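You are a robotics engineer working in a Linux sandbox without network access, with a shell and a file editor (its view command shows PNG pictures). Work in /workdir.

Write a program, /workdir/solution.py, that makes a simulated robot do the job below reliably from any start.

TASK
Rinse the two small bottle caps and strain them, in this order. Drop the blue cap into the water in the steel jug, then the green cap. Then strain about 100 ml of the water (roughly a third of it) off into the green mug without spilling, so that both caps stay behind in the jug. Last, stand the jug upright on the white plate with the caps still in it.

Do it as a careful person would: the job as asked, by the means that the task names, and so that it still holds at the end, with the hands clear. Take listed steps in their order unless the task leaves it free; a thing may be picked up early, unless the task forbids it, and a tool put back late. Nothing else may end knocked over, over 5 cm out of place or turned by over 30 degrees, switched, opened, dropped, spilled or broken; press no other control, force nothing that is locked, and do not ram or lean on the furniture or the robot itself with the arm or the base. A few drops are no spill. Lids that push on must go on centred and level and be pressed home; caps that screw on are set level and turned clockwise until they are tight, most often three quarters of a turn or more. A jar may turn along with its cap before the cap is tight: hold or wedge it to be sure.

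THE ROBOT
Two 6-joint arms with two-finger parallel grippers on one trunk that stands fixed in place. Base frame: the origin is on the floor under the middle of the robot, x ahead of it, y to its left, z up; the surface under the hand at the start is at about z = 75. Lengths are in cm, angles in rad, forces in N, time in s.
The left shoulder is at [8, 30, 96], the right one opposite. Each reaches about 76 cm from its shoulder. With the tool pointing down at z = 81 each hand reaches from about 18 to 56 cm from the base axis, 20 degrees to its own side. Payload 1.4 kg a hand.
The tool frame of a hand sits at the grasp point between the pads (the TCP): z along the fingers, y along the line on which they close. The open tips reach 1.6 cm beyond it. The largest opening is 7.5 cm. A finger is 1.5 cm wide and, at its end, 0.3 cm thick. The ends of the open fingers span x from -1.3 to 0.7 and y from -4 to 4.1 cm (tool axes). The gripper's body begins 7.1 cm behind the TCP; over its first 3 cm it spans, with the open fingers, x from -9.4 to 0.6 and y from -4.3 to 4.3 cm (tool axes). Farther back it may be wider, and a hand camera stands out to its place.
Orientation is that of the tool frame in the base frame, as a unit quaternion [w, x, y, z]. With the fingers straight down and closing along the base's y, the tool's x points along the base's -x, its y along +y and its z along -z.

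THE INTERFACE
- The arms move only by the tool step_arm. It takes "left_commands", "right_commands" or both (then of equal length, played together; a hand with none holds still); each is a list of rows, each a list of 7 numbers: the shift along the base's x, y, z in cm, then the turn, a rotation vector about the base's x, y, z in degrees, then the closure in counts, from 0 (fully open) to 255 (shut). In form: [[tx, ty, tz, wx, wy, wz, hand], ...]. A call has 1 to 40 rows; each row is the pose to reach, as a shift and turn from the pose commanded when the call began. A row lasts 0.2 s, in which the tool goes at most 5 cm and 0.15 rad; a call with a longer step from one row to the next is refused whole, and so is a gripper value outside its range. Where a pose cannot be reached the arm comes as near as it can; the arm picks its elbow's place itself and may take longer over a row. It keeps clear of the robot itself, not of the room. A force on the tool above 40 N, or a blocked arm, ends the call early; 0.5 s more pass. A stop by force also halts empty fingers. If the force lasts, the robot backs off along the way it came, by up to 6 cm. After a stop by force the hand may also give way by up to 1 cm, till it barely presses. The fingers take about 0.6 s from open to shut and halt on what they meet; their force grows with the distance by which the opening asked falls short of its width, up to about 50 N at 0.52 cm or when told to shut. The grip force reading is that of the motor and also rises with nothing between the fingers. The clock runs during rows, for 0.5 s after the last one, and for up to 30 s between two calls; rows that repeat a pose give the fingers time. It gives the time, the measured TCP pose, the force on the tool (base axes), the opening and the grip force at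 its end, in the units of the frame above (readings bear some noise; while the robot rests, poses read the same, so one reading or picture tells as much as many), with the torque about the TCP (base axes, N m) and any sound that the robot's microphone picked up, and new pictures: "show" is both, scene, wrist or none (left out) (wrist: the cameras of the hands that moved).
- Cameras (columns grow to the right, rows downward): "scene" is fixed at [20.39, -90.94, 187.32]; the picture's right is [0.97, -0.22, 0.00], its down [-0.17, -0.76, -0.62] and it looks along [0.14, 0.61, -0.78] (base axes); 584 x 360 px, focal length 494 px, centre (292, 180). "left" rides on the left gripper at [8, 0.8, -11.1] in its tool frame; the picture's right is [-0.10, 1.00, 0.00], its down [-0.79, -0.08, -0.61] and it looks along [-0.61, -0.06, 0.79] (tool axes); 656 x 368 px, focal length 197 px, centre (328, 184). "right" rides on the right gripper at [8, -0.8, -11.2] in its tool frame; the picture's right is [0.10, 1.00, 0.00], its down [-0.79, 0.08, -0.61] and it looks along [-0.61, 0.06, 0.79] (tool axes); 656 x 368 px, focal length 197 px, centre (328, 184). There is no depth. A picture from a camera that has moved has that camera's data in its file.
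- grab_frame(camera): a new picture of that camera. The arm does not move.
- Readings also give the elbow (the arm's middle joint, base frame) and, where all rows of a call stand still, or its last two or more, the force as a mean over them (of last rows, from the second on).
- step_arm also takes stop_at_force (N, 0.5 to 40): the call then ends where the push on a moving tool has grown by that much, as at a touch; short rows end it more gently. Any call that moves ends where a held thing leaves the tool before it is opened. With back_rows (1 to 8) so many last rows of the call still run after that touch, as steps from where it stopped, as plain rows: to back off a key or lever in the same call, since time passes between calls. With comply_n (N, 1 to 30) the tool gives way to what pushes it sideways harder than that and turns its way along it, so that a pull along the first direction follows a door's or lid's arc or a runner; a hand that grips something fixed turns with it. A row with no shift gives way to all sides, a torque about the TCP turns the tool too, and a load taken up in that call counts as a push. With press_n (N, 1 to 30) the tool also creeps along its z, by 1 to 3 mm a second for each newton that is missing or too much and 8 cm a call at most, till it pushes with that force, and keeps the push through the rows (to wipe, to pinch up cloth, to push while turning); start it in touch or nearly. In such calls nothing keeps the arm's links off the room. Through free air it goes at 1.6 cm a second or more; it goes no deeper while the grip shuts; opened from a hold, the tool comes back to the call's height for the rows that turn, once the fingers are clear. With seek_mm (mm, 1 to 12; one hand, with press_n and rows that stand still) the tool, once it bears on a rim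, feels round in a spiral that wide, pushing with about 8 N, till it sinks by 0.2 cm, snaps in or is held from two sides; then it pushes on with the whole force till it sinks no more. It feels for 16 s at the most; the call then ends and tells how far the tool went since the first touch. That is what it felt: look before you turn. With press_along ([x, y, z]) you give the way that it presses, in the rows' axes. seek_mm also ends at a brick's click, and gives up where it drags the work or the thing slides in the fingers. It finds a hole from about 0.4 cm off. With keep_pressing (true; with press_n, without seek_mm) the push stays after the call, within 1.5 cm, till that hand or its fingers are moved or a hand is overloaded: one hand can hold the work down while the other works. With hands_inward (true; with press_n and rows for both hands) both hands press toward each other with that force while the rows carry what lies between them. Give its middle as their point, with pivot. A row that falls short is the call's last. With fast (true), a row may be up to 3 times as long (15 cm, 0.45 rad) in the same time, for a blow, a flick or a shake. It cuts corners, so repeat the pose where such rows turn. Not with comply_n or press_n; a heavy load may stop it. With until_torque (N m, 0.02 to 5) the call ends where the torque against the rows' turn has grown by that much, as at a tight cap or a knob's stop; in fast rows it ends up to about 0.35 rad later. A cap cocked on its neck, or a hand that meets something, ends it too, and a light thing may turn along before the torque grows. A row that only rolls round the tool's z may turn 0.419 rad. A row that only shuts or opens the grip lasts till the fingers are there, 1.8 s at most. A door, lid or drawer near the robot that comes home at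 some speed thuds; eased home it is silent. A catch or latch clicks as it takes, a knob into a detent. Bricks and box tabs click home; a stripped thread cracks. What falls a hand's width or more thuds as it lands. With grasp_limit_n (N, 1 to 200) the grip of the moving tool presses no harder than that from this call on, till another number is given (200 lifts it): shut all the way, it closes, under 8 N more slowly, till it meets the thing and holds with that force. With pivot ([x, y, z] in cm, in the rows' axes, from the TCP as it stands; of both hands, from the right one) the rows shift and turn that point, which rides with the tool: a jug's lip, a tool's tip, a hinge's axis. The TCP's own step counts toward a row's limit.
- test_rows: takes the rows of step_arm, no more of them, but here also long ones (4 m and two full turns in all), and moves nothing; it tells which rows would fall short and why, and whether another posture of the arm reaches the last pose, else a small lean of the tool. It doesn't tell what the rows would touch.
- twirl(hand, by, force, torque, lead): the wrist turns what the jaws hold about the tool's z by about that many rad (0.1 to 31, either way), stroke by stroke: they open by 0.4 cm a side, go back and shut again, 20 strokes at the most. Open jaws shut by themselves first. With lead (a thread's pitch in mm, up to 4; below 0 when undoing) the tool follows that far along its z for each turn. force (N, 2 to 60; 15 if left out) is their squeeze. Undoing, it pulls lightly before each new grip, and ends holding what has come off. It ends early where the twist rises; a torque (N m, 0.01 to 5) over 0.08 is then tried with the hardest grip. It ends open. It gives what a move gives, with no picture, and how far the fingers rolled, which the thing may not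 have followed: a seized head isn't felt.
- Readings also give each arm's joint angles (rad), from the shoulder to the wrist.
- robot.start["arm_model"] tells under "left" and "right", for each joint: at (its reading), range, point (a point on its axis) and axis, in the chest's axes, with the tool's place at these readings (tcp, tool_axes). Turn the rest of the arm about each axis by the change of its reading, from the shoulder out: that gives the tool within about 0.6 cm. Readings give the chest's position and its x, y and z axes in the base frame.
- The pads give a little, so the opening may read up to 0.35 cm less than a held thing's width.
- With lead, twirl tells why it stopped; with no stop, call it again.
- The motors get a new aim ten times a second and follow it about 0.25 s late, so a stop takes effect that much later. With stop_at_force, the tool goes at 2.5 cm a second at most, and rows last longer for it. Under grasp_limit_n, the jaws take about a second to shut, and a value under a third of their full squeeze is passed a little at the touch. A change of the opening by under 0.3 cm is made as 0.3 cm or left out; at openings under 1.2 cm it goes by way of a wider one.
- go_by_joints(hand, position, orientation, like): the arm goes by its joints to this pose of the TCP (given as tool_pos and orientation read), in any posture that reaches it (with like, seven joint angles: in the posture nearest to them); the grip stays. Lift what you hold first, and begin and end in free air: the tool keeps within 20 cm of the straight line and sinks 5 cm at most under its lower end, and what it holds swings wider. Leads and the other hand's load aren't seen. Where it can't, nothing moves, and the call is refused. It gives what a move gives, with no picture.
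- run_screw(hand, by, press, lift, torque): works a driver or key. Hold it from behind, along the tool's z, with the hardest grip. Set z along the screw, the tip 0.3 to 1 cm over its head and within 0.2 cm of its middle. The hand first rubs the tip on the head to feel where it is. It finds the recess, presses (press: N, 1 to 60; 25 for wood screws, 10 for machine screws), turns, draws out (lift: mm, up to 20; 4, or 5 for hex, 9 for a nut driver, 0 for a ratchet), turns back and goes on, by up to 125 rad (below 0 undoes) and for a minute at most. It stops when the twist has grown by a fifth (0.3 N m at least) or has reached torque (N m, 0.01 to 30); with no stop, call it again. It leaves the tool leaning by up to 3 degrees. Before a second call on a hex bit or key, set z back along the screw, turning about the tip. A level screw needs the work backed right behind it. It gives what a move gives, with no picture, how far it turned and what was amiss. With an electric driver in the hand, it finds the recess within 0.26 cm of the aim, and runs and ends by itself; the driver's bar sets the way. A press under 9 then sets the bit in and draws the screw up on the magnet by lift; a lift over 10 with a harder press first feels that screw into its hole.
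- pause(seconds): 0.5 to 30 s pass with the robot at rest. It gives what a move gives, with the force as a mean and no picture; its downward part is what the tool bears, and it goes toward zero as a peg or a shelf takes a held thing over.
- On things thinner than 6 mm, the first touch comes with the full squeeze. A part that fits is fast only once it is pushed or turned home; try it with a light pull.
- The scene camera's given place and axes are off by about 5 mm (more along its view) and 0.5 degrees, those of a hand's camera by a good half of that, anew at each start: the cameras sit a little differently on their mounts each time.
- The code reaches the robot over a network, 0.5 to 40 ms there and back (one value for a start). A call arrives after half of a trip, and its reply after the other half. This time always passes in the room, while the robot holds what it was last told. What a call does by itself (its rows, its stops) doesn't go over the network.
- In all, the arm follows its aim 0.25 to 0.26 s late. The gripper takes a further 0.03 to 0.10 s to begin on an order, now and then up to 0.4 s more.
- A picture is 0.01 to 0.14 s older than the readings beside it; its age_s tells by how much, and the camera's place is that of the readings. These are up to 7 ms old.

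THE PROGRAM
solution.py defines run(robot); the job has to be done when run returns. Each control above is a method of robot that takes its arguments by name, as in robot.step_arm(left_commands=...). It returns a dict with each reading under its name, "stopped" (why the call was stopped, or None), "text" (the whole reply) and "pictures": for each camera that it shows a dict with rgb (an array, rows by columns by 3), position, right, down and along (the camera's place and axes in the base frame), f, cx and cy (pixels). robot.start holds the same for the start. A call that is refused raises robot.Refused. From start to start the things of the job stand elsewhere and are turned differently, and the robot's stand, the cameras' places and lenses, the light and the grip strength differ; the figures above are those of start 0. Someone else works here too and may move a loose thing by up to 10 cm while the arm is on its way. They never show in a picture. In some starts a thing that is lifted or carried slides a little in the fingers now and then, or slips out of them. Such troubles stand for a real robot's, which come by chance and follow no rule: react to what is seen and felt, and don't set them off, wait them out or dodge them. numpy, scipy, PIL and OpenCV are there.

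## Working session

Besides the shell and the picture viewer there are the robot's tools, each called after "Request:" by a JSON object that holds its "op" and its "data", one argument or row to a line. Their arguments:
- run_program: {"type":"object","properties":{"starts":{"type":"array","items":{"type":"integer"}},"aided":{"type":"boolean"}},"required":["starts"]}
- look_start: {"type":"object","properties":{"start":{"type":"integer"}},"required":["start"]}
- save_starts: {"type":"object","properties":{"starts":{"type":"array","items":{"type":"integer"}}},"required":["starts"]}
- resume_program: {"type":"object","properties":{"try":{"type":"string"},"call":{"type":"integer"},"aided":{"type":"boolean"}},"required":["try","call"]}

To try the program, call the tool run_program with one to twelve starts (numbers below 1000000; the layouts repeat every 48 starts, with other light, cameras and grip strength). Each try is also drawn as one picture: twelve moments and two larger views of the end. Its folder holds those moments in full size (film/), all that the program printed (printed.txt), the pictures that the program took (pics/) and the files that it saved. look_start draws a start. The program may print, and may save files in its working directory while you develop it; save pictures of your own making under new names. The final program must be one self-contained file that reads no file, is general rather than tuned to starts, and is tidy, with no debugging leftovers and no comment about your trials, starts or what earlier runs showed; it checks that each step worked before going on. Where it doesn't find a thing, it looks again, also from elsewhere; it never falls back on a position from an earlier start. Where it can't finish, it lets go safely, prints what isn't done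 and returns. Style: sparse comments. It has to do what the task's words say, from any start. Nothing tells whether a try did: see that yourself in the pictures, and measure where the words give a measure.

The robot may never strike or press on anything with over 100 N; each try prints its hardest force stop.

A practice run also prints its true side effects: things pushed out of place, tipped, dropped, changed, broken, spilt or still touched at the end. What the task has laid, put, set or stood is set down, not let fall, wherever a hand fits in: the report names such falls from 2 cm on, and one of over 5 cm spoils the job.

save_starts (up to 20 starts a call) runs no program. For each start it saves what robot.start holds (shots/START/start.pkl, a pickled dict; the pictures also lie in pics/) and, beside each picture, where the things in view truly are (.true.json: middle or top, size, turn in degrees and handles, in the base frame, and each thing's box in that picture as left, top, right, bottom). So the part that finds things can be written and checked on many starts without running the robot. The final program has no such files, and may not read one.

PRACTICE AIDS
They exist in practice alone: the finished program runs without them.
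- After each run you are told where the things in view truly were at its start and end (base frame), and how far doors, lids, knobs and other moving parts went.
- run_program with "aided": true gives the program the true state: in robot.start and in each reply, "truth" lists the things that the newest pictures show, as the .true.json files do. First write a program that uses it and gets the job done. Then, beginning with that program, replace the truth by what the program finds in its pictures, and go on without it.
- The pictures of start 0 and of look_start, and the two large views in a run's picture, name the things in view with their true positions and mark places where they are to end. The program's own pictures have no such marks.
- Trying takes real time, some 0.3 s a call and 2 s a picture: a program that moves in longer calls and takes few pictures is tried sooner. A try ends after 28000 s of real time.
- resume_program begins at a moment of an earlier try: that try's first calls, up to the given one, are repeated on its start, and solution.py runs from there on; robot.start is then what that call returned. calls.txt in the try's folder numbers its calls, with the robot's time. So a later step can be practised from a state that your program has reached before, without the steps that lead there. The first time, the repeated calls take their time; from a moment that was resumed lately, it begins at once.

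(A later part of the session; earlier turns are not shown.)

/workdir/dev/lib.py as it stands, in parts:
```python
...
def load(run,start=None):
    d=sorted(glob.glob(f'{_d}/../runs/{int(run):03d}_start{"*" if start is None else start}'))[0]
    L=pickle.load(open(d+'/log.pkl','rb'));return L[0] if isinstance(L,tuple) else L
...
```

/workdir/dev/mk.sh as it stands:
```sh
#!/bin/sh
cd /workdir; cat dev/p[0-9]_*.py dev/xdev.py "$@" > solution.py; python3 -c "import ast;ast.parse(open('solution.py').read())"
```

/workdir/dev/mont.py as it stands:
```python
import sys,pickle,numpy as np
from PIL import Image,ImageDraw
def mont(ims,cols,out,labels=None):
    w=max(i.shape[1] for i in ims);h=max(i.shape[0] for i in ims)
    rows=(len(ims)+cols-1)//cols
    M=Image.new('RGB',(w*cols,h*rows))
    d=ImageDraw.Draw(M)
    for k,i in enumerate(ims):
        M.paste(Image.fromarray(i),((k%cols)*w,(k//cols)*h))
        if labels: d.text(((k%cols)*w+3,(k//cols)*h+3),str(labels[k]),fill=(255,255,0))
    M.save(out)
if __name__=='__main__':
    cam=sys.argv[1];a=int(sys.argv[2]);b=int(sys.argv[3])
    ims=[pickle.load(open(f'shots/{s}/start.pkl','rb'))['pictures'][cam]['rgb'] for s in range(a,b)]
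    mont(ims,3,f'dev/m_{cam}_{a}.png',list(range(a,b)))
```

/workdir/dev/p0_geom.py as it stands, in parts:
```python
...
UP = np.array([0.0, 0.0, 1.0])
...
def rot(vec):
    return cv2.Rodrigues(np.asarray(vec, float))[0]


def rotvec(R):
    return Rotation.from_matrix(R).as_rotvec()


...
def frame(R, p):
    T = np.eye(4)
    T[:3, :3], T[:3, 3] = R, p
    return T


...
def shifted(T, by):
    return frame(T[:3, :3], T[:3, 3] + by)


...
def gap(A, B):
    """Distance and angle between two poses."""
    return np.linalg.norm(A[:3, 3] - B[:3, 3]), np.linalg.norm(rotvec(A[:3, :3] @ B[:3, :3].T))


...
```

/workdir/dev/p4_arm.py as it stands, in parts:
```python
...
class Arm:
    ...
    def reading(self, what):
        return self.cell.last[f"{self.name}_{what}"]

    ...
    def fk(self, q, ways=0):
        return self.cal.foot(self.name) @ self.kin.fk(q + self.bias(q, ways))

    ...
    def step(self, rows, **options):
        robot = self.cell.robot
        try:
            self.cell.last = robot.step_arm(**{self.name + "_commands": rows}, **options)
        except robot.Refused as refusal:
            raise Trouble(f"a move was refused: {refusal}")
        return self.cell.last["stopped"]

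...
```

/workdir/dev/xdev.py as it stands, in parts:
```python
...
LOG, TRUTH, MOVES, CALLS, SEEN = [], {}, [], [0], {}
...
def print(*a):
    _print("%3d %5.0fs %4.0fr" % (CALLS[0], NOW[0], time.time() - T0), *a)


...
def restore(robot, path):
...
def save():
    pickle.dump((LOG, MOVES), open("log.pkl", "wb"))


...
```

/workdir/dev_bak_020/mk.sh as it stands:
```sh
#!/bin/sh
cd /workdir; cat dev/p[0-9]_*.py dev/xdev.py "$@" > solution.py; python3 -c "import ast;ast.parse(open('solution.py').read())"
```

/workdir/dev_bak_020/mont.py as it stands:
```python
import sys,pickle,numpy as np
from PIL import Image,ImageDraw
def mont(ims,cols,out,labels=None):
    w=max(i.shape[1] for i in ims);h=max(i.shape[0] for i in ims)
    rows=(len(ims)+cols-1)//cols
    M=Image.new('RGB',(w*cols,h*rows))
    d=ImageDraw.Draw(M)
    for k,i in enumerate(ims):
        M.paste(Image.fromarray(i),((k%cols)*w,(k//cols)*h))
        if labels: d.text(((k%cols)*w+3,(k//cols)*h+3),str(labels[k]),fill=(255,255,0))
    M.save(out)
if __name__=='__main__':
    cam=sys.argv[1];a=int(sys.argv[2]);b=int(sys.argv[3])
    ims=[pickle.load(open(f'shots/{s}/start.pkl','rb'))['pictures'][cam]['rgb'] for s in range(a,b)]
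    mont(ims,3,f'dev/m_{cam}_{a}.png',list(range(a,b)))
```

```bash
cd /workdir; cut -c1-220 runs/022_start30/printed.txt | head -12; sed -n 105,122p runs/022_start30/calls.txt
```

```text
 97   256s  393r still 3 moved [0. 0. 0.] lag [ 1.95 -1.37  5.57] 6.1 cm 9.0 deg [-1.2, 1.0, -7.4] None
 98   258s  402r still 10 moved [ 0.03 -0.01  0.04] lag [ 1.93 -1.36  5.54] 6.0 cm 8.9 deg [0.1, -0.6, -7.4] None
 99   263s  419r creep moved [ 0.03 -0.01  0.34] lag [ 1.89 -1.35  5.5 ] 6.0 cm 8.9 deg [0.8, -0.3, -6.6] None
100   267s  433r creep back moved [0.04 0.01 0.02] lag [ 1.85 -1.36  4.88] 5.4 cm 8.9 deg [4.0, -0.8, -5.4] None
101   270s  442r creep up moved [-0.1  -0.09  0.19] lag [ 1.95 -1.27  5.68] 6.1 cm 9.1 deg [-1.5, 0.9, -8.0] None
102   272s  452r down moved [ 0.32  0.01 -2.37] lag [ 1.63 -1.28  3.05] 3.7 cm 7.1 deg [7.4, -2.0, -4.9] None
103   274s  468r unload moved [ 1.09 -0.96 -1.36] lag [ 0.54 -0.32 -0.59] 0.9 cm 2.2 deg [-3.5, 1.6, 2.9] None
104   276s  476r push moved [ 0.23 -0.22 -0.11] lag [ 0.3  -0.11 -1.28] 1.3 cm 1.4 deg [-4.7, 2.6, 4.2] None
105   278s  483r push moved [ 0.11 -0.17 -0.14] lag [ 0.19  0.06 -1.93] 1.9 cm 1.7 deg [-5.7, 4.5, 5.6] None
106   279s  490r push moved [ 0.31 -0.23 -0.09] lag [-0.11  0.3  -2.64] 2.7 cm 2.3 deg [-7.2, 3.4, 5.5] None
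107   281s  497r push moved [ 0.32 -0.26 -0.04] lag [-0.44  0.55 -3.4 ] 3.5 cm 3.4 deg [-7.0, 3.5, 6.9] None
108   283s  504r push moved [ 0.28 -0.23 -0.04] lag [-0.72  0.78 -4.16] 4.3 cm 4.6 deg [-6.8, 3.7, 9.1] None
105 246.7 s grab_frame
106 249.0 s step_arm
107 250.5 s step_arm
108 252.8 s step_arm
109 254.5 s step_arm
110 255.7 s step_arm
111 258.2 s step_arm
112 262.7 s step_arm
113 267.2 s step_arm
114 269.7 s step_arm
115 272.0 s step_arm
116 274.4 s step_arm
117 276.1 s step_arm
118 277.8 s step_arm
119 279.4 s step_arm
120 281.2 s step_arm
121 282.9 s step_arm
122 284.6 s step_arm
```

```bash
cd /workdir; cat > dev/x13.py <<'E'


def run(robot):
    cell = restore(robot, "/workdir/runs/021_start31/s2.pkl")
    arm = cell.arms["left"]
    M = {m["call"]: m for m in pickle.load(open("/workdir/runs/021_start31/log.pkl", "rb"))[1]}
    arm.cmd, arm.closure, arm.load, arm.ways = arm.kin.fk(M[107]["cmd"]), 255, 0.0, M[107]["ways"]
    C0, C1 = arm.kin.fk(M[107]["cmd"]), arm.kin.fk(M[108]["cmd"])
    full = np.r_[C1[:3, 3] - C0[:3, 3], rotvec(C1[:3, :3] @ C0[:3, :3].T)]

    def go(tag, f, n, still=0):
        Q0 = arm.kin.fk(arm.q)
        G = frame(rot(full[3:] * f) @ C0[:3, :3], C0[:3, 3] + full[:3] * f)
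        by = np.r_[G[:3, 3] - arm.cmd[:3, 3], np.degrees(rotvec(G[:3, :3] @ arm.cmd[:3, :3].T))]
        rows = [[*(by * min(i, n) / n).tolist(), 255] for i in range(1, n + still + 1)]
        stopped = arm.step(rows)
        Q = arm.kin.fk(arm.q)
        print(tag, f, n, still, "moved", Q[:3, 3] - Q0[:3, 3], "lag %.1f cm %.1f deg" % (gap(arm.cmd, Q)[0], np.degrees(gap(arm.cmd, Q)[1])), arm.reading("force"), arm.width, TRUTH["jug"]["centre"], stopped)
        if stopped:
            arm.cmd = shifted(Q, UP * 0.2)
        return stopped

    for f in (0.5, 0.6, 0.7, 0.8, 0.9):
        if go("one call", f, 8, 5):
            break
        go("back", 0, 4, 1)
    go("back", 0, 4, 1)
    for g in (0.3, 0.5, 0.6, 0.7, 0.8, 0.9):
        if go("steps", g, 1, 3):
            break
    go("back", 0, 4, 1)
    go("no still", 0.9, 4, 0)
    go("still", 0.9, 1, 5)
    go("back", 0, 4, 1)
    go("slow", 0.9, 30, 0)
    go("back", 0, 4, 1)
    go("through", 1.4, 10, 1)
    save()
E
dev/mk.sh dev/x13.py
```

```text
(no output)
```

Request:
{"op": "resume_program", "data": {
  "try": "021_start31",
  "call": 107,
  "aided": true
}}

```text
start 31: the program ran to its end; ended at 293 s after 24 calls; force stops 0; side effects: milk jug is still touched; picture: runs/023_start31/film.png
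truly, at the start (base frame, cm): lid middle [37.0, 2.3, 75.6], turned -90.0 degrees; steel milk jug middle [47.0, -12.1, 80.5], turned 117.0 degrees; lid middle [31.0, -18.7, 75.5], turned -90.0 degrees; mug middle [54.7, -31.4, 79.7], turned -55.0 degrees; side plate middle [51.9, 18.5, 76.0], turned -171.0 degrees
truly, at the end (base frame, cm): lid middle [49.7, -15.3, 76.6], turned -112.0 degrees; steel milk jug middle [48.5, -13.5, 81.8], turned 117.0 degrees; mug middle [54.7, -31.4, 79.7], turned -55.0 degrees; side plate middle [51.9, 18.5, 76.0], turned -171.0 degrees
0.24] lag 0.9 cm 1.0 deg [-2.0, 0.7, 2.7] 1.25 [47.0, -12.1, 80.5] None
100   260s  454r one call 0.8 8 5 moved [ 0.02 -0.04  0.16] lag 5.6 cm 8.3 deg [0.3, 0.1, -6.8] 1.25 [46.9, -12.1, 80.5] None
101   262s  459r back 0 4 1 moved [-0.07  0.08 -0.15] lag 0.9 cm 1.1 deg [-1.2, 0.4, 1.3] 1.25 [46.9, -12.0, 80.5] None
102   265s  471r one call 0.9 8 5 moved [ 0.17 -0.13  0.32] lag 6.2 cm 9.4 deg [2.5, -0.4, -6.7] 1.25 [47.0, -12.1, 80.6] None
103   267s  478r back 0 4 1 moved [-0.1   0.19 -0.33] lag 0.9 cm 1.1 deg [0.6, 0.0, 2.5] 1.25 [47.0, -12.1, 80.5] None
104   268s  483r back 0 4 1 moved [-0.03 -0.02  0.  ] lag 0.9 cm 1.1 deg [-0.4, -0.8, 2.5] 1.25 [47.0, -12.1, 80.5] None
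105   269s  488r steps 0.3 1 3 moved [0.04 0.01 0.05] lag 1.6 cm 2.6 deg [0.6, -1.6, -3.2] 1.25 [47.0, -12.1, 80.5] None
106   271s  492r steps 0.5 1 3 moved [ 0.02 -0.08  0.07] lag 3.1 cm 4.8 deg [1.4, -1.6, -5.5] 1.25 [47.0, -12.1, 80.5] None
107   272s  496r steps 0.6 1 3 moved [ 0.03  0.02 -0.  ] lag 4.0 cm 5.9 deg [3.2, -1.8, -4.8] 1.25 [47.0, -12.0, 80.5] None
108   273s  500r steps 0.7 1 3 moved [ 0.02 -0.02  0.11] lag 4.7 cm 7.0 deg [2.9, -2.4, -6.5] 1.25 [47.0, -12.0, 80.5] None
109   275s  505r steps 0.8 1 3 moved [ 0.07 -0.02  0.08] lag 5.4 cm 8.3 deg [1.7, -1.1, -6.7] 1.25 [47.0, -12.1, 80.5] None
110   276s  511r    [ None stopped in row 4 (left hand): the arm was blocked; the commanded pose is now the measured one ]
110   276s  511r steps 0.9 1 3 moved [-0.2   0.03 -0.26] lag 6.5 cm 10.0 deg [0.3, -0.5, -1.3] 1.25 [47.0, -12.0, 80.6] stopped in row 4 (left hand): the arm was blocked; the commanded pose is now the measured one
111   278s  517r back 0 4 1 moved [ 0.03  0.03 -0.11] lag 0.8 cm 0.9 deg [-1.5, 0.9, 3.9] 1.25 [47.0, -12.0, 80.5] None
112   279s  523r no still 0.9 4 0 moved [ 0.06 -0.18  0.35] lag 6.2 cm 9.2 deg [3.0, -1.4, -9.2] 1.25 [47.0, -12.1, 80.5] None
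113   281s  530r still 0.9 1 5 moved [ 0.05  0.04 -0.01] lag 6.2 cm 9.2 deg [1.8, -0.4, -7.7] 1.25 [47.1, -12.0, 80.6] None
114   282s  537r back 0 4 1 moved [ 0.01  0.14 -0.19] lag 1.0 cm 1.1 deg [-1.2, 0.4, 2.9] 1.25 [47.1, -12.0, 80.5] None
115   289s  562r slow 0.9 30 0 moved [ 0.09 -0.12  0.28] lag 6.1 cm 9.5 deg [5.1, -3.3, -7.5] 1.25 [47.1, -12.1, 80.6] None
116   290s  570r back 0 4 1 moved [-0.05  0.11 -0.36] lag 0.9 cm 0.9 deg [-1.0, 2.0, 3.0] 1.25 [47.1, -12.0, 80.5] None
117   293s  592r through 1.4 10 1 moved [ 2.02 -2.3   5.66] lag 4.2 cm 6.1 deg [0.2, 0.6, -4.1] 1.48 [48.5, -13.5, 81.8] None
```

```bash
cd /workdir; cut -c1-200 runs/023_start31/printed.txt
```

```text
 94   247s  402r one call 0.5 8 5 moved [-0.03 -0.17  0.18] lag 3.1 cm 4.6 deg [0.5, -1.2, -4.1] 1.25 [46.9, -12.1, 80.5] None
 95   248s  408r back 0 4 1 moved [-0.07  0.08 -0.18] lag 0.9 cm 1.2 deg [-1.0, 0.3, 1.5] 1.25 [46.9, -12.1, 80.5] None
 96   251s  420r one call 0.6 8 5 moved [ 0.08 -0.03  0.14] lag 4.0 cm 5.8 deg [2.0, -1.9, -6.1] 1.25 [46.9, -12.1, 80.5] None
 97   253s  426r back 0 4 1 moved [-0.06  0.06 -0.17] lag 0.8 cm 1.2 deg [0.5, -0.3, 2.0] 1.25 [46.9, -12.1, 80.5] None
 98   256s  438r one call 0.7 8 5 moved [ 0.09 -0.11  0.28] lag 4.7 cm 7.2 deg [1.7, -0.3, -5.9] 1.25 [47.0, -12.1, 80.5] None
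 99   257s  444r back 0 4 1 moved [-0.06  0.09 -0.24] lag 0.9 cm 1.0 deg [-2.0, 0.7, 2.7] 1.25 [47.0, -12.1, 80.5] None
100   260s  454r one call 0.8 8 5 moved [ 0.02 -0.04  0.16] lag 5.6 cm 8.3 deg [0.3, 0.1, -6.8] 1.25 [46.9, -12.1, 80.5] None
101   262s  459r back 0 4 1 moved [-0.07  0.08 -0.15] lag 0.9 cm 1.1 deg [-1.2, 0.4, 1.3] 1.25 [46.9, -12.0, 80.5] None
102   265s  471r one call 0.9 8 5 moved [ 0.17 -0.13  0.32] lag 6.2 cm 9.4 deg [2.5, -0.4, -6.7] 1.25 [47.0, -12.1, 80.6] None
103   267s  478r back 0 4 1 moved [-0.1   0.19 -0.33] lag 0.9 cm 1.1 deg [0.6, 0.0, 2.5] 1.25 [47.0, -12.1, 80.5] None
104   268s  483r back 0 4 1 moved [-0.03 -0.02  0.  ] lag 0.9 cm 1.1 deg [-0.4, -0.8, 2.5] 1.25 [47.0, -12.1, 80.5] None
105   269s  488r steps 0.3 1 3 moved [0.04 0.01 0.05] lag 1.6 cm 2.6 deg [0.6, -1.6, -3.2] 1.25 [47.0, -12.1, 80.5] None
106   271s  492r steps 0.5 1 3 moved [ 0.02 -0.08  0.07] lag 3.1 cm 4.8 deg [1.4, -1.6, -5.5] 1.25 [47.0, -12.1, 80.5] None
107   272s  496r steps 0.6 1 3 moved [ 0.03  0.02 -0.  ] lag 4.0 cm 5.9 deg [3.2, -1.8, -4.8] 1.25 [47.0, -12.0, 80.5] None
108   273s  500r steps 0.7 1 3 moved [ 0.02 -0.02  0.11] lag 4.7 cm 7.0 deg [2.9, -2.4, -6.5] 1.25 [47.0, -12.0, 80.5] None
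109   275s  505r steps 0.8 1 3 moved [ 0.07 -0.02  0.08] lag 5.4 cm 8.3 deg [1.7, -1.1, -6.7] 1.25 [47.0, -12.1, 80.5] None
110   276s  511r    [ None stopped in row 4 (left hand): the arm was blocked; the commanded pose is now the measured one ]
110   276s  511r steps 0.9 1 3 moved [-0.2   0.03 -0.26] lag 6.5 cm 10.0 deg [0.3, -0.5, -1.3] 1.25 [47.0, -12.0, 80.6] stopped in row 4 (left hand): the arm was blocked; the commanded pose is now the
111   278s  517r back 0 4 1 moved [ 0.03  0.03 -0.11] lag 0.8 cm 0.9 deg [-1.5, 0.9, 3.9] 1.25 [47.0, -12.0, 80.5] None
112   279s  523r no still 0.9 4 0 moved [ 0.06 -0.18  0.35] lag 6.2 cm 9.2 deg [3.0, -1.4, -9.2] 1.25 [47.0, -12.1, 80.5] None
113   281s  530r still 0.9 1 5 moved [ 0.05  0.04 -0.01] lag 6.2 cm 9.2 deg [1.8, -0.4, -7.7] 1.25 [47.1, -12.0, 80.6] None
114   282s  537r back 0 4 1 moved [ 0.01  0.14 -0.19] lag 1.0 cm 1.1 deg [-1.2, 0.4, 2.9] 1.25 [47.1, -12.0, 80.5] None
115   289s  562r slow 0.9 30 0 moved [ 0.09 -0.12  0.28] lag 6.1 cm 9.5 deg [5.1, -3.3, -7.5] 1.25 [47.1, -12.1, 80.6] None
116   290s  570r back 0 4 1 moved [-0.05  0.11 -0.36] lag 0.9 cm 0.9 deg [-1.0, 2.0, 3.0] 1.25 [47.1, -12.0, 80.5] None
117   293s  592r through 1.4 10 1 moved [ 2.02 -2.3   5.66] lag 4.2 cm 6.1 deg [0.2, 0.6, -4.1] 1.48 [48.5, -13.5, 81.8] None
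```

```bash
cd /workdir; for d in runs/02[01]_start*; do echo "$d: $(grep -c 'hang ' $d/printed.txt) hangs, None: $(grep 'hang .* seen None' $d/printed.txt | awk '{print $5}' | tr '\n' ' ' | cut -c1-150)"; done; python3 - <<'E'
import sys;sys.path.insert(0,'dev')
from lib import *
for d in sorted(glob.glob('runs/02[01]_start*')):
    L=pickle.load(open(d+'/log.pkl','rb'))[0];out=[];prev=None
    for i,e in enumerate(L):
        for n in e['notes']:
            if n[0]=='droop':
                if prev is None or abs(prev-n[1]).max()>1e-9: out.append('\n    ')
                prev=n[1];out.append('-' if n[3] is None else '%.0f'%np.degrees(n[3]))
    print(d,' '.join(out)[:900])
E
```

```text
runs/020_start11: 34 hangs, None: 39 40 41 42 43 45 
runs/020_start2: 92 hangs, None: 39 40 41 42 43 45 
runs/020_start20: 76 hangs, None: 
runs/020_start9: 36 hangs, None: 44 45 46 47 48 50 
runs/021_start0: 0 hangs, None: 
runs/021_start13: 36 hangs, None: 
runs/021_start20: 46 hangs, None: 
runs/021_start3: 44 hangs, None: 41 42 43 44 46 
runs/021_start30: 49 hangs, None: 
runs/021_start31: 46 hangs, None: 41 43 44 45 46 47 49 50 51 52 53 55 56 57 58 59 60 62 63 64 65 66 68 69 70 71 72 74 75 76 77 78 79 80 81 82 83 84 85 86 87 88 89 90 
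runs/021_start7: 42 hangs, None: 41 42 43 44 45 47 52 53 54 55 56 57 59 60 62 63 64 65 66 67 68 69 70 
runs/021_start8: 32 hangs, None: 39 40 41 42 44 
runs/020_start11 
     -1 -1 -1 -1 -1 -1 -1 -1 -1 -1 -1 -1 -1 -0 -0 -1 -1 -1 -1 -1 0 0 -1 -1 -1 -1 -1 -0
runs/020_start2 
     -1 -1 -1 -1 -1 -1 -1 -1 -1 -1 -1 -1 -1 -1 -1 -1 -1 -1 
     -2 -1 -1 -0 -1 -1 -1 -1 -1 -1 -1 -1 -1 -1 -1 -1 -1 
     -1 14 14 14 14 14 13 13 13 13 14 14 14 14 14 14 14 
     -1 -0 -0 -0 -0 -0 -1 -1 -1 -1 -0 2 2 2 2 2 2 
     -1 -1 -1 -1 -1 -1 -1 -1 -1 -1 -1 
     1 1 1 1 1 1
runs/020_start20 
     4 1 1 1 1 1 1 1 1 1 1 1 1 1 1 1 1 1 
     1 0 0 4 4 4 4 4 4 3 4 4 4 4 4 4 4 
     -1 1 1 5 5 5 5 5 5 4 5 5 5 5 5 5 5 
     0 1 1 1 1 1 0 0 0 0 0 1 1 1 1 1 0 
     -1 -1 -1 -0 4 4 4
runs/020_start9 
     -0 -2 -2 -2 -2 -2 -2 -2 -2 -2 -2 -2 -2 -2 -2 -2 -2 -2 -2 -2 -1 -1 -2 -2 -2 -2 -1 -2 -2 -1
runs/021_start0 
runs/021_start13 
     1 1 1 1 1 
     -1 -1 -1 -1 -1 -1 -1 -1 -2 -1 -1 -1 -1 -1 -1 -1 -1 -2 -2 -1 -1 -1 -1 -1 -1 
     -0 -0 -1 -1 -1 0
runs/021_start20 
     0 0 0 1 1 1 0 0 0 0 0 2 2 2 2 3 2 
     0 0 2 1 1 1 0 0 0 0 3 4 4 4 5 5 5 5 
     1 1 1 1 2 
     -3 -3 -2 -1 -1 12
runs/021_start3 
     2 2 2 2 3 2 2 2 2 2 2 2 2 2 2 2 3 
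     -0 -0 -0 -0 -0 -0 -0 -0 -0 -0 -0 -0 -0 -0 -0 -0 
     1 1 1 1 1 1
runs/021_start30 
     0 -0 0 0 0 
     -0 -0 -0 -0 0 0 0 0 0 0 -0 -0 -0 -0 -0 1 1 1 -0 -0 -0 -0 
     -1 -1 -1 -1 -1 -1 -1 -1 -1 -1 -1 -1 -1 -1 -1 -1 -1 
     1 0 0 0 0
runs/021_start31 
     -1 -1 - - - - - - - - - - - - - - - - - - - - - - - - - - - - - - - - - - - - - - - - - - - -
runs/021_start7 
     - - - - - - - - - - - - - - - - - 
     -0 -0 0 0 0 -0 0 0 0 0 0 -0 -0 3 3 3 3 3 3
runs/021_start8 
     -1 -1 -1 -1 -1 -1 -1 -1 -1 -1 -1 -1 -1 -1 -1 -1 -1 -1 -1 -1 -1 -1 -0 -1 -1 -1 -1
```

```bash
cd /workdir && ls dev && wc -l dev/p*.py && cat dev/p0_geom.py dev/p4_arm.py
```

```text
camerr.py
crop.png
crop.py
fake.py
hang.py
kin.py
lib.py
m_right_0.png
m_scene_0.png
m_scene_12.png
mk.sh
mont.py
old
ortho.py
p0_geom.py
p1_cal.py
p2_plan.py
p3_see.py
p4_arm.py
p5_cell.py
p6_caps.py
p7_jug.py
p8_run.py
plan_test.py
reg0.py
shots23.pkl
shots6.pkl
t1.py
t10.py
t11.py
t12.py
t13.py
t14.py
t15.py
t16.py
t16b.py
t17.py
t18.py
t19.py
t2.py
t20.py
t21.py
t22.py
t23.py
t24.py
t25.py
t26.py
t27.py
t28.py
t29.py
t3.py
t30.py
t31.py
t32.py
t33.py
t34.py
t35.py
t36.py
t37.py
t38.py
t39.py
t4.py
t40.py
t41.py
t42.py
t43.py
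t44.py
t45.py
t46.py
t47.py
t48.py
t49.py
t5.py
t50.py
t51.py
t52.py
t53.py
t54.py
t55.py
t56.py
t57.py
t58.py
t59.py
t6.py
t60.py
t61.py
t62.py
t63.py
t64.py
t65.py
t66.py
t67.py
t68.py
t69.py
t7.py
t70.py
t71.py
t72.py
t8.py
t9.py
tab.py
truepose.py
v.png
v.py
vf.py
views.pkl
x1.py
x10.py
x11.py
x12.py
x13.py
x2.py
x3.py
x4.py
x5.py
x6.py
x7.py
x8.py
x9.py
xbase.py
xcell.py
xdev.py
z.png
  181 dev/p0_geom.py
  271 dev/p1_cal.py
  139 dev/p2_plan.py
  199 dev/p3_see.py
  223 dev/p4_arm.py
  150 dev/p5_cell.py
  134 dev/p6_caps.py
  391 dev/p7_jug.py
   39 dev/p8_run.py
   31 dev/plan_test.py
 1758 total
import copy
from collections import namedtuple

import cv2
import numpy as np
from numpy.lib.stride_tricks import sliding_window_view
from scipy.optimize import least_squares
from scipy.spatial.transform import Rotation

TABLE = 75.0
UP = np.array([0.0, 0.0, 1.0])
rad = np.radians


# ---------------------------------------------------------------- geometry

def rot(vec):
    return cv2.Rodrigues(np.asarray(vec, float))[0]


def rotvec(R):
    return Rotation.from_matrix(R).as_rotvec()


def unit(v):
    v = np.asarray(v, float)
    return v / np.linalg.norm(v)


def frame(R, p):
    T = np.eye(4)
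    T[:3, :3], T[:3, 3] = R, p
    return T


def inverse(T):
    return frame(T[:3, :3].T, -T[:3, :3].T @ T[:3, 3])


def apply(T, points):
    return np.asarray(points, float) @ T[:3, :3].T + T[:3, 3]


def shifted(T, by):
    return frame(T[:3, :3], T[:3, 3] + by)


def turned(T, vec, pivot):
    R = rot(vec)
    return frame(R @ T[:3, :3], pivot + R @ (T[:3, 3] - pivot))


def gap(A, B):
    """Distance and angle between two poses."""
    return np.linalg.norm(A[:3, 3] - B[:3, 3]), np.linalg.norm(rotvec(A[:3, :3] @ B[:3, :3].T))


def between(A, B, step, turn):
    """Poses along the straight way from A to B, without A."""
    v, d = rotvec(B[:3, :3] @ A[:3, :3].T), B[:3, 3] - A[:3, 3]
    n = int(max(np.linalg.norm(d) / step, np.linalg.norm(v) / turn)) + 1
    return [frame(rot(v * s) @ A[:3, :3], A[:3, 3] + d * s) for s in np.arange(1, n + 1) / n]


def wrap(a):
    return (a + np.pi) % (2 * np.pi) - np.pi


def heading(a):
    return np.array([np.cos(a), np.sin(a), 0.0])


def bearing(v):
    return np.arctan2(v[1], v[0])


def standing(xy, yaw=0.0, lift=0.0):
    return frame(rot(UP * yaw), [xy[0], xy[1], TABLE + lift])


def tool_pose(pos, azimuth, lean):
    """Fingers leaning from straight down toward the azimuth, with the camera trailing."""
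    z = heading(azimuth) * np.sin(lean) - UP * np.cos(lean)
    y = heading(azimuth + np.pi / 2)
    return frame(np.column_stack([np.cross(y, z), y, z]), pos)


def tips_at(pos, azimuth, lean):
    T = tool_pose(pos, azimuth, lean)
    return shifted(T, -1.6 * T[:3, 2])


def ring(radius, z, n=48):
    a = np.arange(n) * 2 * np.pi / n
    return np.column_stack([radius * np.cos(a), radius * np.sin(a), np.full(n, z)])


def blur(a, sigma):
    return cv2.GaussianBlur(a, (0, 0), sigma)


class Kinematics:
    """Six joints: a yaw, three parallel pitches, a wrist yaw and a roll."""
    JOINTS = [0, 1, 3, 4, 5, 6]

    def __init__(self, model, chest):
        J = self.JOINTS
        self.at = np.array(model["at"])[J]
        self.range = np.array(model["range"])[J]
        self.point = P = np.array(model["point"])[J] + chest
        self.axis = A = np.array([unit(model["axis"][j]) for j in J])
        axes = Rotation.from_matrix(np.array(model["tool_axes"]).T).as_matrix()
        self.home = frame(axes, np.array(model["tcp"]) + chest)
        self.base = P[0] * [1, 1, 0]
        out = np.cross(A[1], UP)
        self.yaw0 = bearing(out)
        wrist = P[5] + A[5] * ((P[4] - P[5]) @ A[5])
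        flat = [np.array([(p - self.base) @ out, p[2]]) for p in (P[1], P[2], P[3], wrist)]
        links = np.diff(flat, axis=0)
        self.shoulder = flat[0]
        self.length = np.linalg.norm(links, axis=1)
        self.slope0 = np.arctan2(links[:, 1], links[:, 0])
        self.wrist = apply(inverse(self.home), wrist)
        self.swing0 = np.arcsin(axes[:, 2] @ A[1])
        self.swing_sign = np.sign(np.cross(A[4], axes[:, 2]) @ A[1])
        self.roll_sign = np.sign(A[5] @ axes[:, 2])

    def chain(self, q):
        T, out = np.eye(4), []
        for p, a, d in zip(self.point, self.axis, q - self.at):
            R = rot(a * d)
            T = T @ frame(R, p - R @ p)
            out.append(T)
        return out

    def fk(self, q):
        return self.chain(q)[-1] @ self.home

    def ik(self, T):
        """Elbow-up joint angles for a tool pose, or None beyond the reach."""
        z = T[:3, 2]
        w = apply(T, self.wrist) - self.base
        yaw = bearing(w)
        c, s = np.cos(yaw), np.sin(yaw)
        swing = np.arcsin(np.clip(z[1] * c - z[0] * s, -1, 1))
        pitch = wrap(np.arctan2(z[2], z[0] * c + z[1] * s) + np.pi / 2) - np.pi / 2
        a, b, hand = self.length
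        d = np.array([np.hypot(w[0], w[1]) - hand * np.cos(pitch), w[2] - hand * np.sin(pitch)]) - self.shoulder
        cos_bend = (d @ d - a * a - b * b) / (2 * a * b)
        if abs(cos_bend) > 1:
            return None
        bend = np.arccos(cos_bend)
        upper = bearing(d) + np.arctan2(b * np.sin(bend), a + b * cos_bend)
        drop = self.slope0 - [upper, upper - bend, pitch]
        q = self.at + [wrap(yaw - self.yaw0) * self.axis[0, 2], drop[0], drop[1] - drop[0], drop[2] - drop[1],
                       (swing - self.swing0) * self.swing_sign, 0]
        M = self.fk(q)[:3, :3].T @ T[:3, :3]
        q[5] = wrap(q[5] + self.roll_sign * np.arctan2(M[1, 0], M[0, 0]))
        return q

    def margin(self, q):
        """Room to the nearest joint stop; a straight elbow counts as one."""
        bend = self.slope0[0] - self.slope0[1] + q[2] - self.at[2]
        return min((q - self.range[:, 0]).min(), (self.range[:, 1] - q).min(), 0.5 * (bend - 0.1))

    def places(self, q):
        """Joint points, joint axes and the tool pose."""
        chain = self.chain(q)
        return (np.array([apply(T, p) for T, p in zip(chain, self.point)]),
                np.array([T[:3, :3] @ a for T, a in zip(chain, self.axis)]), chain[-1] @ self.home)

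    def torques(self, q, load=0.0, load_at=(0, 0, 0)):
        """Rough gravity torques (N m), with a load (kg) at a place in the tool frame."""
        P, A, T = self.places(q)
        masses = [(1.2, (P[1] + P[2]) / 2, 2), (1.0, (P[2] + P[3]) / 2, 3), (0.4, P[3], 3), (0.4, P[4], 4),
                  (0.7, apply(T, [-4, 0, -10]), 6), (load, apply(T, load_at), 6)]
        out = np.zeros(6)
        for kg, c, n in masses:
            r = c - P[:n]
            out[:n] += 0.098 * kg * (r[:, 0] * A[:n, 1] - r[:, 1] * A[:n, 0])
        return out


# ---------------------------------------------------------------- arms

class Trouble(Exception):
    """A step that did not work."""


class Arm:
    """Moves in calibrated poses; joint angles are always those that the motors read."""
    WEIGHTS = np.array([45, 45, 35, 22, 17, 10])
    # How far the joints yield (rad per N m) to the arm's own weight and to a load.
    SAG = np.array([0, 0, 0, 0.006, 0.006, 0])
    GIVE = np.array([0.014, 0.014, 0.014, 0.1, 0.1, 0.1])

    def __init__(self, cell, name):
        self.cell, self.name, self.kin, self.cal = cell, name, cell.kinematics[name], cell.calibration
        self.side = 1 if name == "left" else -1
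        self.friction = rad([0.2, 0.55, 0.28, 0.2, 0.3, 0.3])
        self.ways = np.zeros(6)
        self.closure = 0
        self.load, self.load_at = 0.0, np.zeros(3)
        self.rest = tool_pose(self.polar(28, rad(-50), 100), self.side * rad(50), 0)
        w, x, y, z = self.reading("orientation")
        tool = frame(Rotation.from_quat([x, y, z, w]).as_matrix(), self.reading("tool_pos"))
        self.given_mount = inverse(tool) @ View(cell.last["pictures"][name]).pose

    def reading(self, what):
        return self.cell.last[f"{self.name}_{what}"]

    @property
    def other(self):
        return self.cell.arms["right" if self.name == "left" else "left"]

    @property
    def q(self):
        return np.array(self.reading("joint angles"))[Kinematics.JOINTS]

    @property
    def width(self):
        return self.reading("gripper_width")

    @property
    def mount(self):
        return self.cal.mount(self.name, self.given_mount)

    @property
    def pose(self):
        return self.fk(self.q, self.ways)

    def torques(self, q):
        return self.kin.torques(q, self.load, self.load_at)

    def bias(self, q, ways=0):
        return self.cal.bias(self.name, self.torques(q), ways)

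    def fk(self, q, ways=0):
        return self.cal.foot(self.name) @ self.kin.fk(q + self.bias(q, ways))

    def ik(self, T, ways=0):
        q = self.kin.ik(inverse(self.cal.foot(self.name)) @ T)
        return None if q is None else q - self.bias(q, ways)

    def balls(self, q, width=None):
        balls = arm_balls(self.kin, q + self.bias(q), self.width if width is None else width)
        return np.column_stack([apply(self.cal.foot(self.name), balls[:, :3]), balls[:, 3]])

    def polar(self, radius, inward, z):
        return self.kin.base + heading(-self.side * inward) * radius + UP * z

    def distance(self, point):
        return np.linalg.norm((point - self.kin.base)[:2])

    def outward(self, point):
        return bearing(point - self.kin.base)

    def step(self, rows, **options):
        robot = self.cell.robot
        try:
            self.cell.last = robot.step_arm(**{self.name + "_commands": rows}, **options)
        except robot.Refused as refusal:
            raise Trouble(f"a move was refused: {refusal}")
        return self.cell.last["stopped"]

    def aim(self, q, ways, load):
        """The pose to command so that friction and weight leave the joints at q."""
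        own = self.kin.torques(q)
        extra = self.kin.torques(q, load, self.load_at) - own
        return self.kin.fk(q + self.friction * ways + self.SAG * own - self.GIVE * extra)

    def follow(self, path, load=None):
        """Goes through a list of joint angles, one a row, while what it bears changes to load."""
        q, ways = self.q, self.ways
        aims = [self.aim(q, ways, self.load)]
        loads = np.linspace(self.load, self.load if load is None else load, len(path) + 1)[1:]
        for goal, kg in zip(path, loads):
            q, ways = goal, np.clip(ways + (goal - q) / 0.002, -1, 1)
            aims += between(aims[-1], self.aim(q, ways, kg), 4.8, 0.145)
        aims.append(aims[-1])
        reversal, self.ways, self.load = ways - self.ways, ways, loads[-1]
        for i in range(0, len(aims) - 1, 40):
            R, p = aims[i][:3, :3], aims[i][:3, 3]
            stopped = self.step([[*(T[:3, 3] - p).tolist(), *np.degrees(rotvec(T[:3, :3] @ R.T)).tolist(), self.closure]
                                 for T in aims[i + 1:i + 41]])
            if stopped:
                raise Trouble(f"the {self.name} arm was stopped: {stopped}")
        if not self.closure:
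            self.friction = np.clip(self.friction + 0.06 * reversal * np.clip(q - self.q, -0.01, 0.01), 0, 0.02)

    def through(self, poses, load=None):
        path = [self.q]
        for T in poses:
            q = self.ik(T, self.ways)
            if q is None or self.kin.margin(q) < -0.01:
                raise Trouble(f"the {self.name} arm cannot reach that far")
            path += list(np.linspace(path[-1], q, int(abs(q - path[-1]).max() / 0.15) + 2)[1:])
        self.follow(path[1:], load)

    def line(self, T, step=2.5, turn=0.1, load=None):
        self.through(between(self.pose, T, step, turn), load)

    def settle(self, T, tolerance=0.15):
        for _ in range(3):
            distance, angle = gap(self.pose, T)
            if distance < tolerance and angle < tolerance / 15:
                break
            self.line(T, 0.8, 0.04)

    def slack(self, q, obstacles, keep, floor, width=None):
        """Above zero where the arm stays clear of things by keep, of the table by floor, and of its joint stops."""
        if q is None:
            return -9.0
        margin = 30 * (self.kin.margin(q) - 0.04)
        if margin < -1:
            return margin
        balls = self.balls(q, width)
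        low = headroom(balls) - floor
        return min(obstacles.room(balls) - keep, margin, low if low < 0 else 3.0)

    def effort(self, poses, obstacles, width):
        """A cost for close work at these poses: it grows as the room shrinks, and is infinite where there is none."""
        least = 3.0
        for T in poses:
            least = min(least, self.slack(self.ik(T), obstacles, 0.8, 0.0, width))
            if least < 0:
                return np.inf
        return (3 - least) ** 2

    def travel(self, T, keep=4.0):
        """Goes to a pose by a free path."""
        obstacles = self.cell.obstacles(self)
        start, goal = self.q, self.ik(T)

        def slack(q):
            return self.slack(q, obstacles, keep, keep)

        def detour(dice):
            return (start + (goal - start) * dice.uniform() + dice.normal(size=6) * [0.25, 0.3, 0.3, 0.4, 0.3, 0.3]
                    + [0, -0.2, -0.1, -0.1, 0, 0])

        corners = goal is not None and route(start, goal, self.WEIGHTS, slack, detour)
        if not corners:
            raise Trouble(f"no free path for the {self.name} arm")
        path = []
        for a, b in zip(corners, corners[1:]):
            rows = max(abs(b - a)[[0, 4, 5]].sum() + abs((b - a)[1:4].sum()), abs(b - a) @ self.WEIGHTS / 35) / 0.12
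            path += list(np.linspace(a, b, int(rows) + 2)[1:])
        self.follow(path)

    def rise(self, height):
        """Goes straight up till the tool is that far above the table."""
        T = self.pose
        if T[2, 3] < TABLE + height:
            self.line(shifted(T, UP * min(TABLE + height - T[2, 3], 13)))

    def park(self):
        if gap(self.pose, self.rest)[0] > 4:
            self.travel(self.rest)

    def jaws(self, width, force=200):
        self.closure = int(round(255 * np.clip(1 - width / 7.5, 0, 1)))
        self.step([[0] * 6 + [self.closure]] * 3, grasp_limit_n=force)

    def look(self, learn=False):
        """A hand picture; with learn, the table in it also refines the calibration."""
        view = View(self.cell.robot.grab_frame(camera=self.name)["pictures"][self.name])
        tool = self.pose
        view.pose = tool @ self.mount
        view.hide(self.other.balls(self.other.q))
        for hull in hand_hulls(self.width):
            view.free &= 1 - view.outline(apply(tool, hull), 5)
        if learn:
            bare = view.without(self.cell.things)
            found = self.cal.map.locate(bare, tool[:3, 3], self.cal.doubt(self.name))
            if found:
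                self.cal.add(self.name, (self.q, self.torques(self.q), self.ways), self.given_mount, bare.pose, *found)
                self.cal.fit()
                view.pose = self.pose @ self.mount
        return view

    def vantage(self, target, distance, slant):
        """A tool pose from which the camera sees the target, with the slant of its view in a range; or None."""
        dice, obstacles = np.random.default_rng(len(self.cell.visits)), self.cell.obstacles(self)
        hand, here, options = inverse(self.mount), self.q, []
        for _ in range(2500):
            tilt, farther = dice.uniform(*slant), dice.uniform(1, 1.6)
            back = heading(dice.uniform(-np.pi, np.pi)) * np.sin(tilt) + UP * np.cos(tilt)
            ray = unit([dice.uniform(-0.8, 0.8), dice.uniform(-0.52, -0.42), 1])
            R = rot(back * dice.uniform(-np.pi, np.pi)) @ rot(unit(np.cross(ray, -back)) * np.arccos(-ray @ back))
            eye = target + back * distance * farther
            T = frame(R, eye) @ hand
            q = self.ik(T)
            if q is not None and self.kin.margin(q) > 0.08:
                stale = sum(np.linalg.norm(eye - old) < 8 for old in self.cell.visits)
                cost = np.linalg.norm((q - here) * self.WEIGHTS) + 60 * abs(ray[0]) + 100 * farther + 60 * stale
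                options.append((cost, q, eye, T))
        aimed_at = [name for name, T in self.cell.things.items() if np.linalg.norm((T[:3, 3] - target)[:2]) < 4]
        screens = self.cell.obstacles(self, aimed_at)
        for _, q, eye, T in sorted(options, key=lambda option: option[0]):
            sight = np.column_stack([np.linspace(eye, target, 12)[:-2], np.linspace(0, 1.5, 10)])
            if self.slack(q, obstacles, 3.5, 8) > 0 and screens.room(sight) > 0:
                return T
        return None
```

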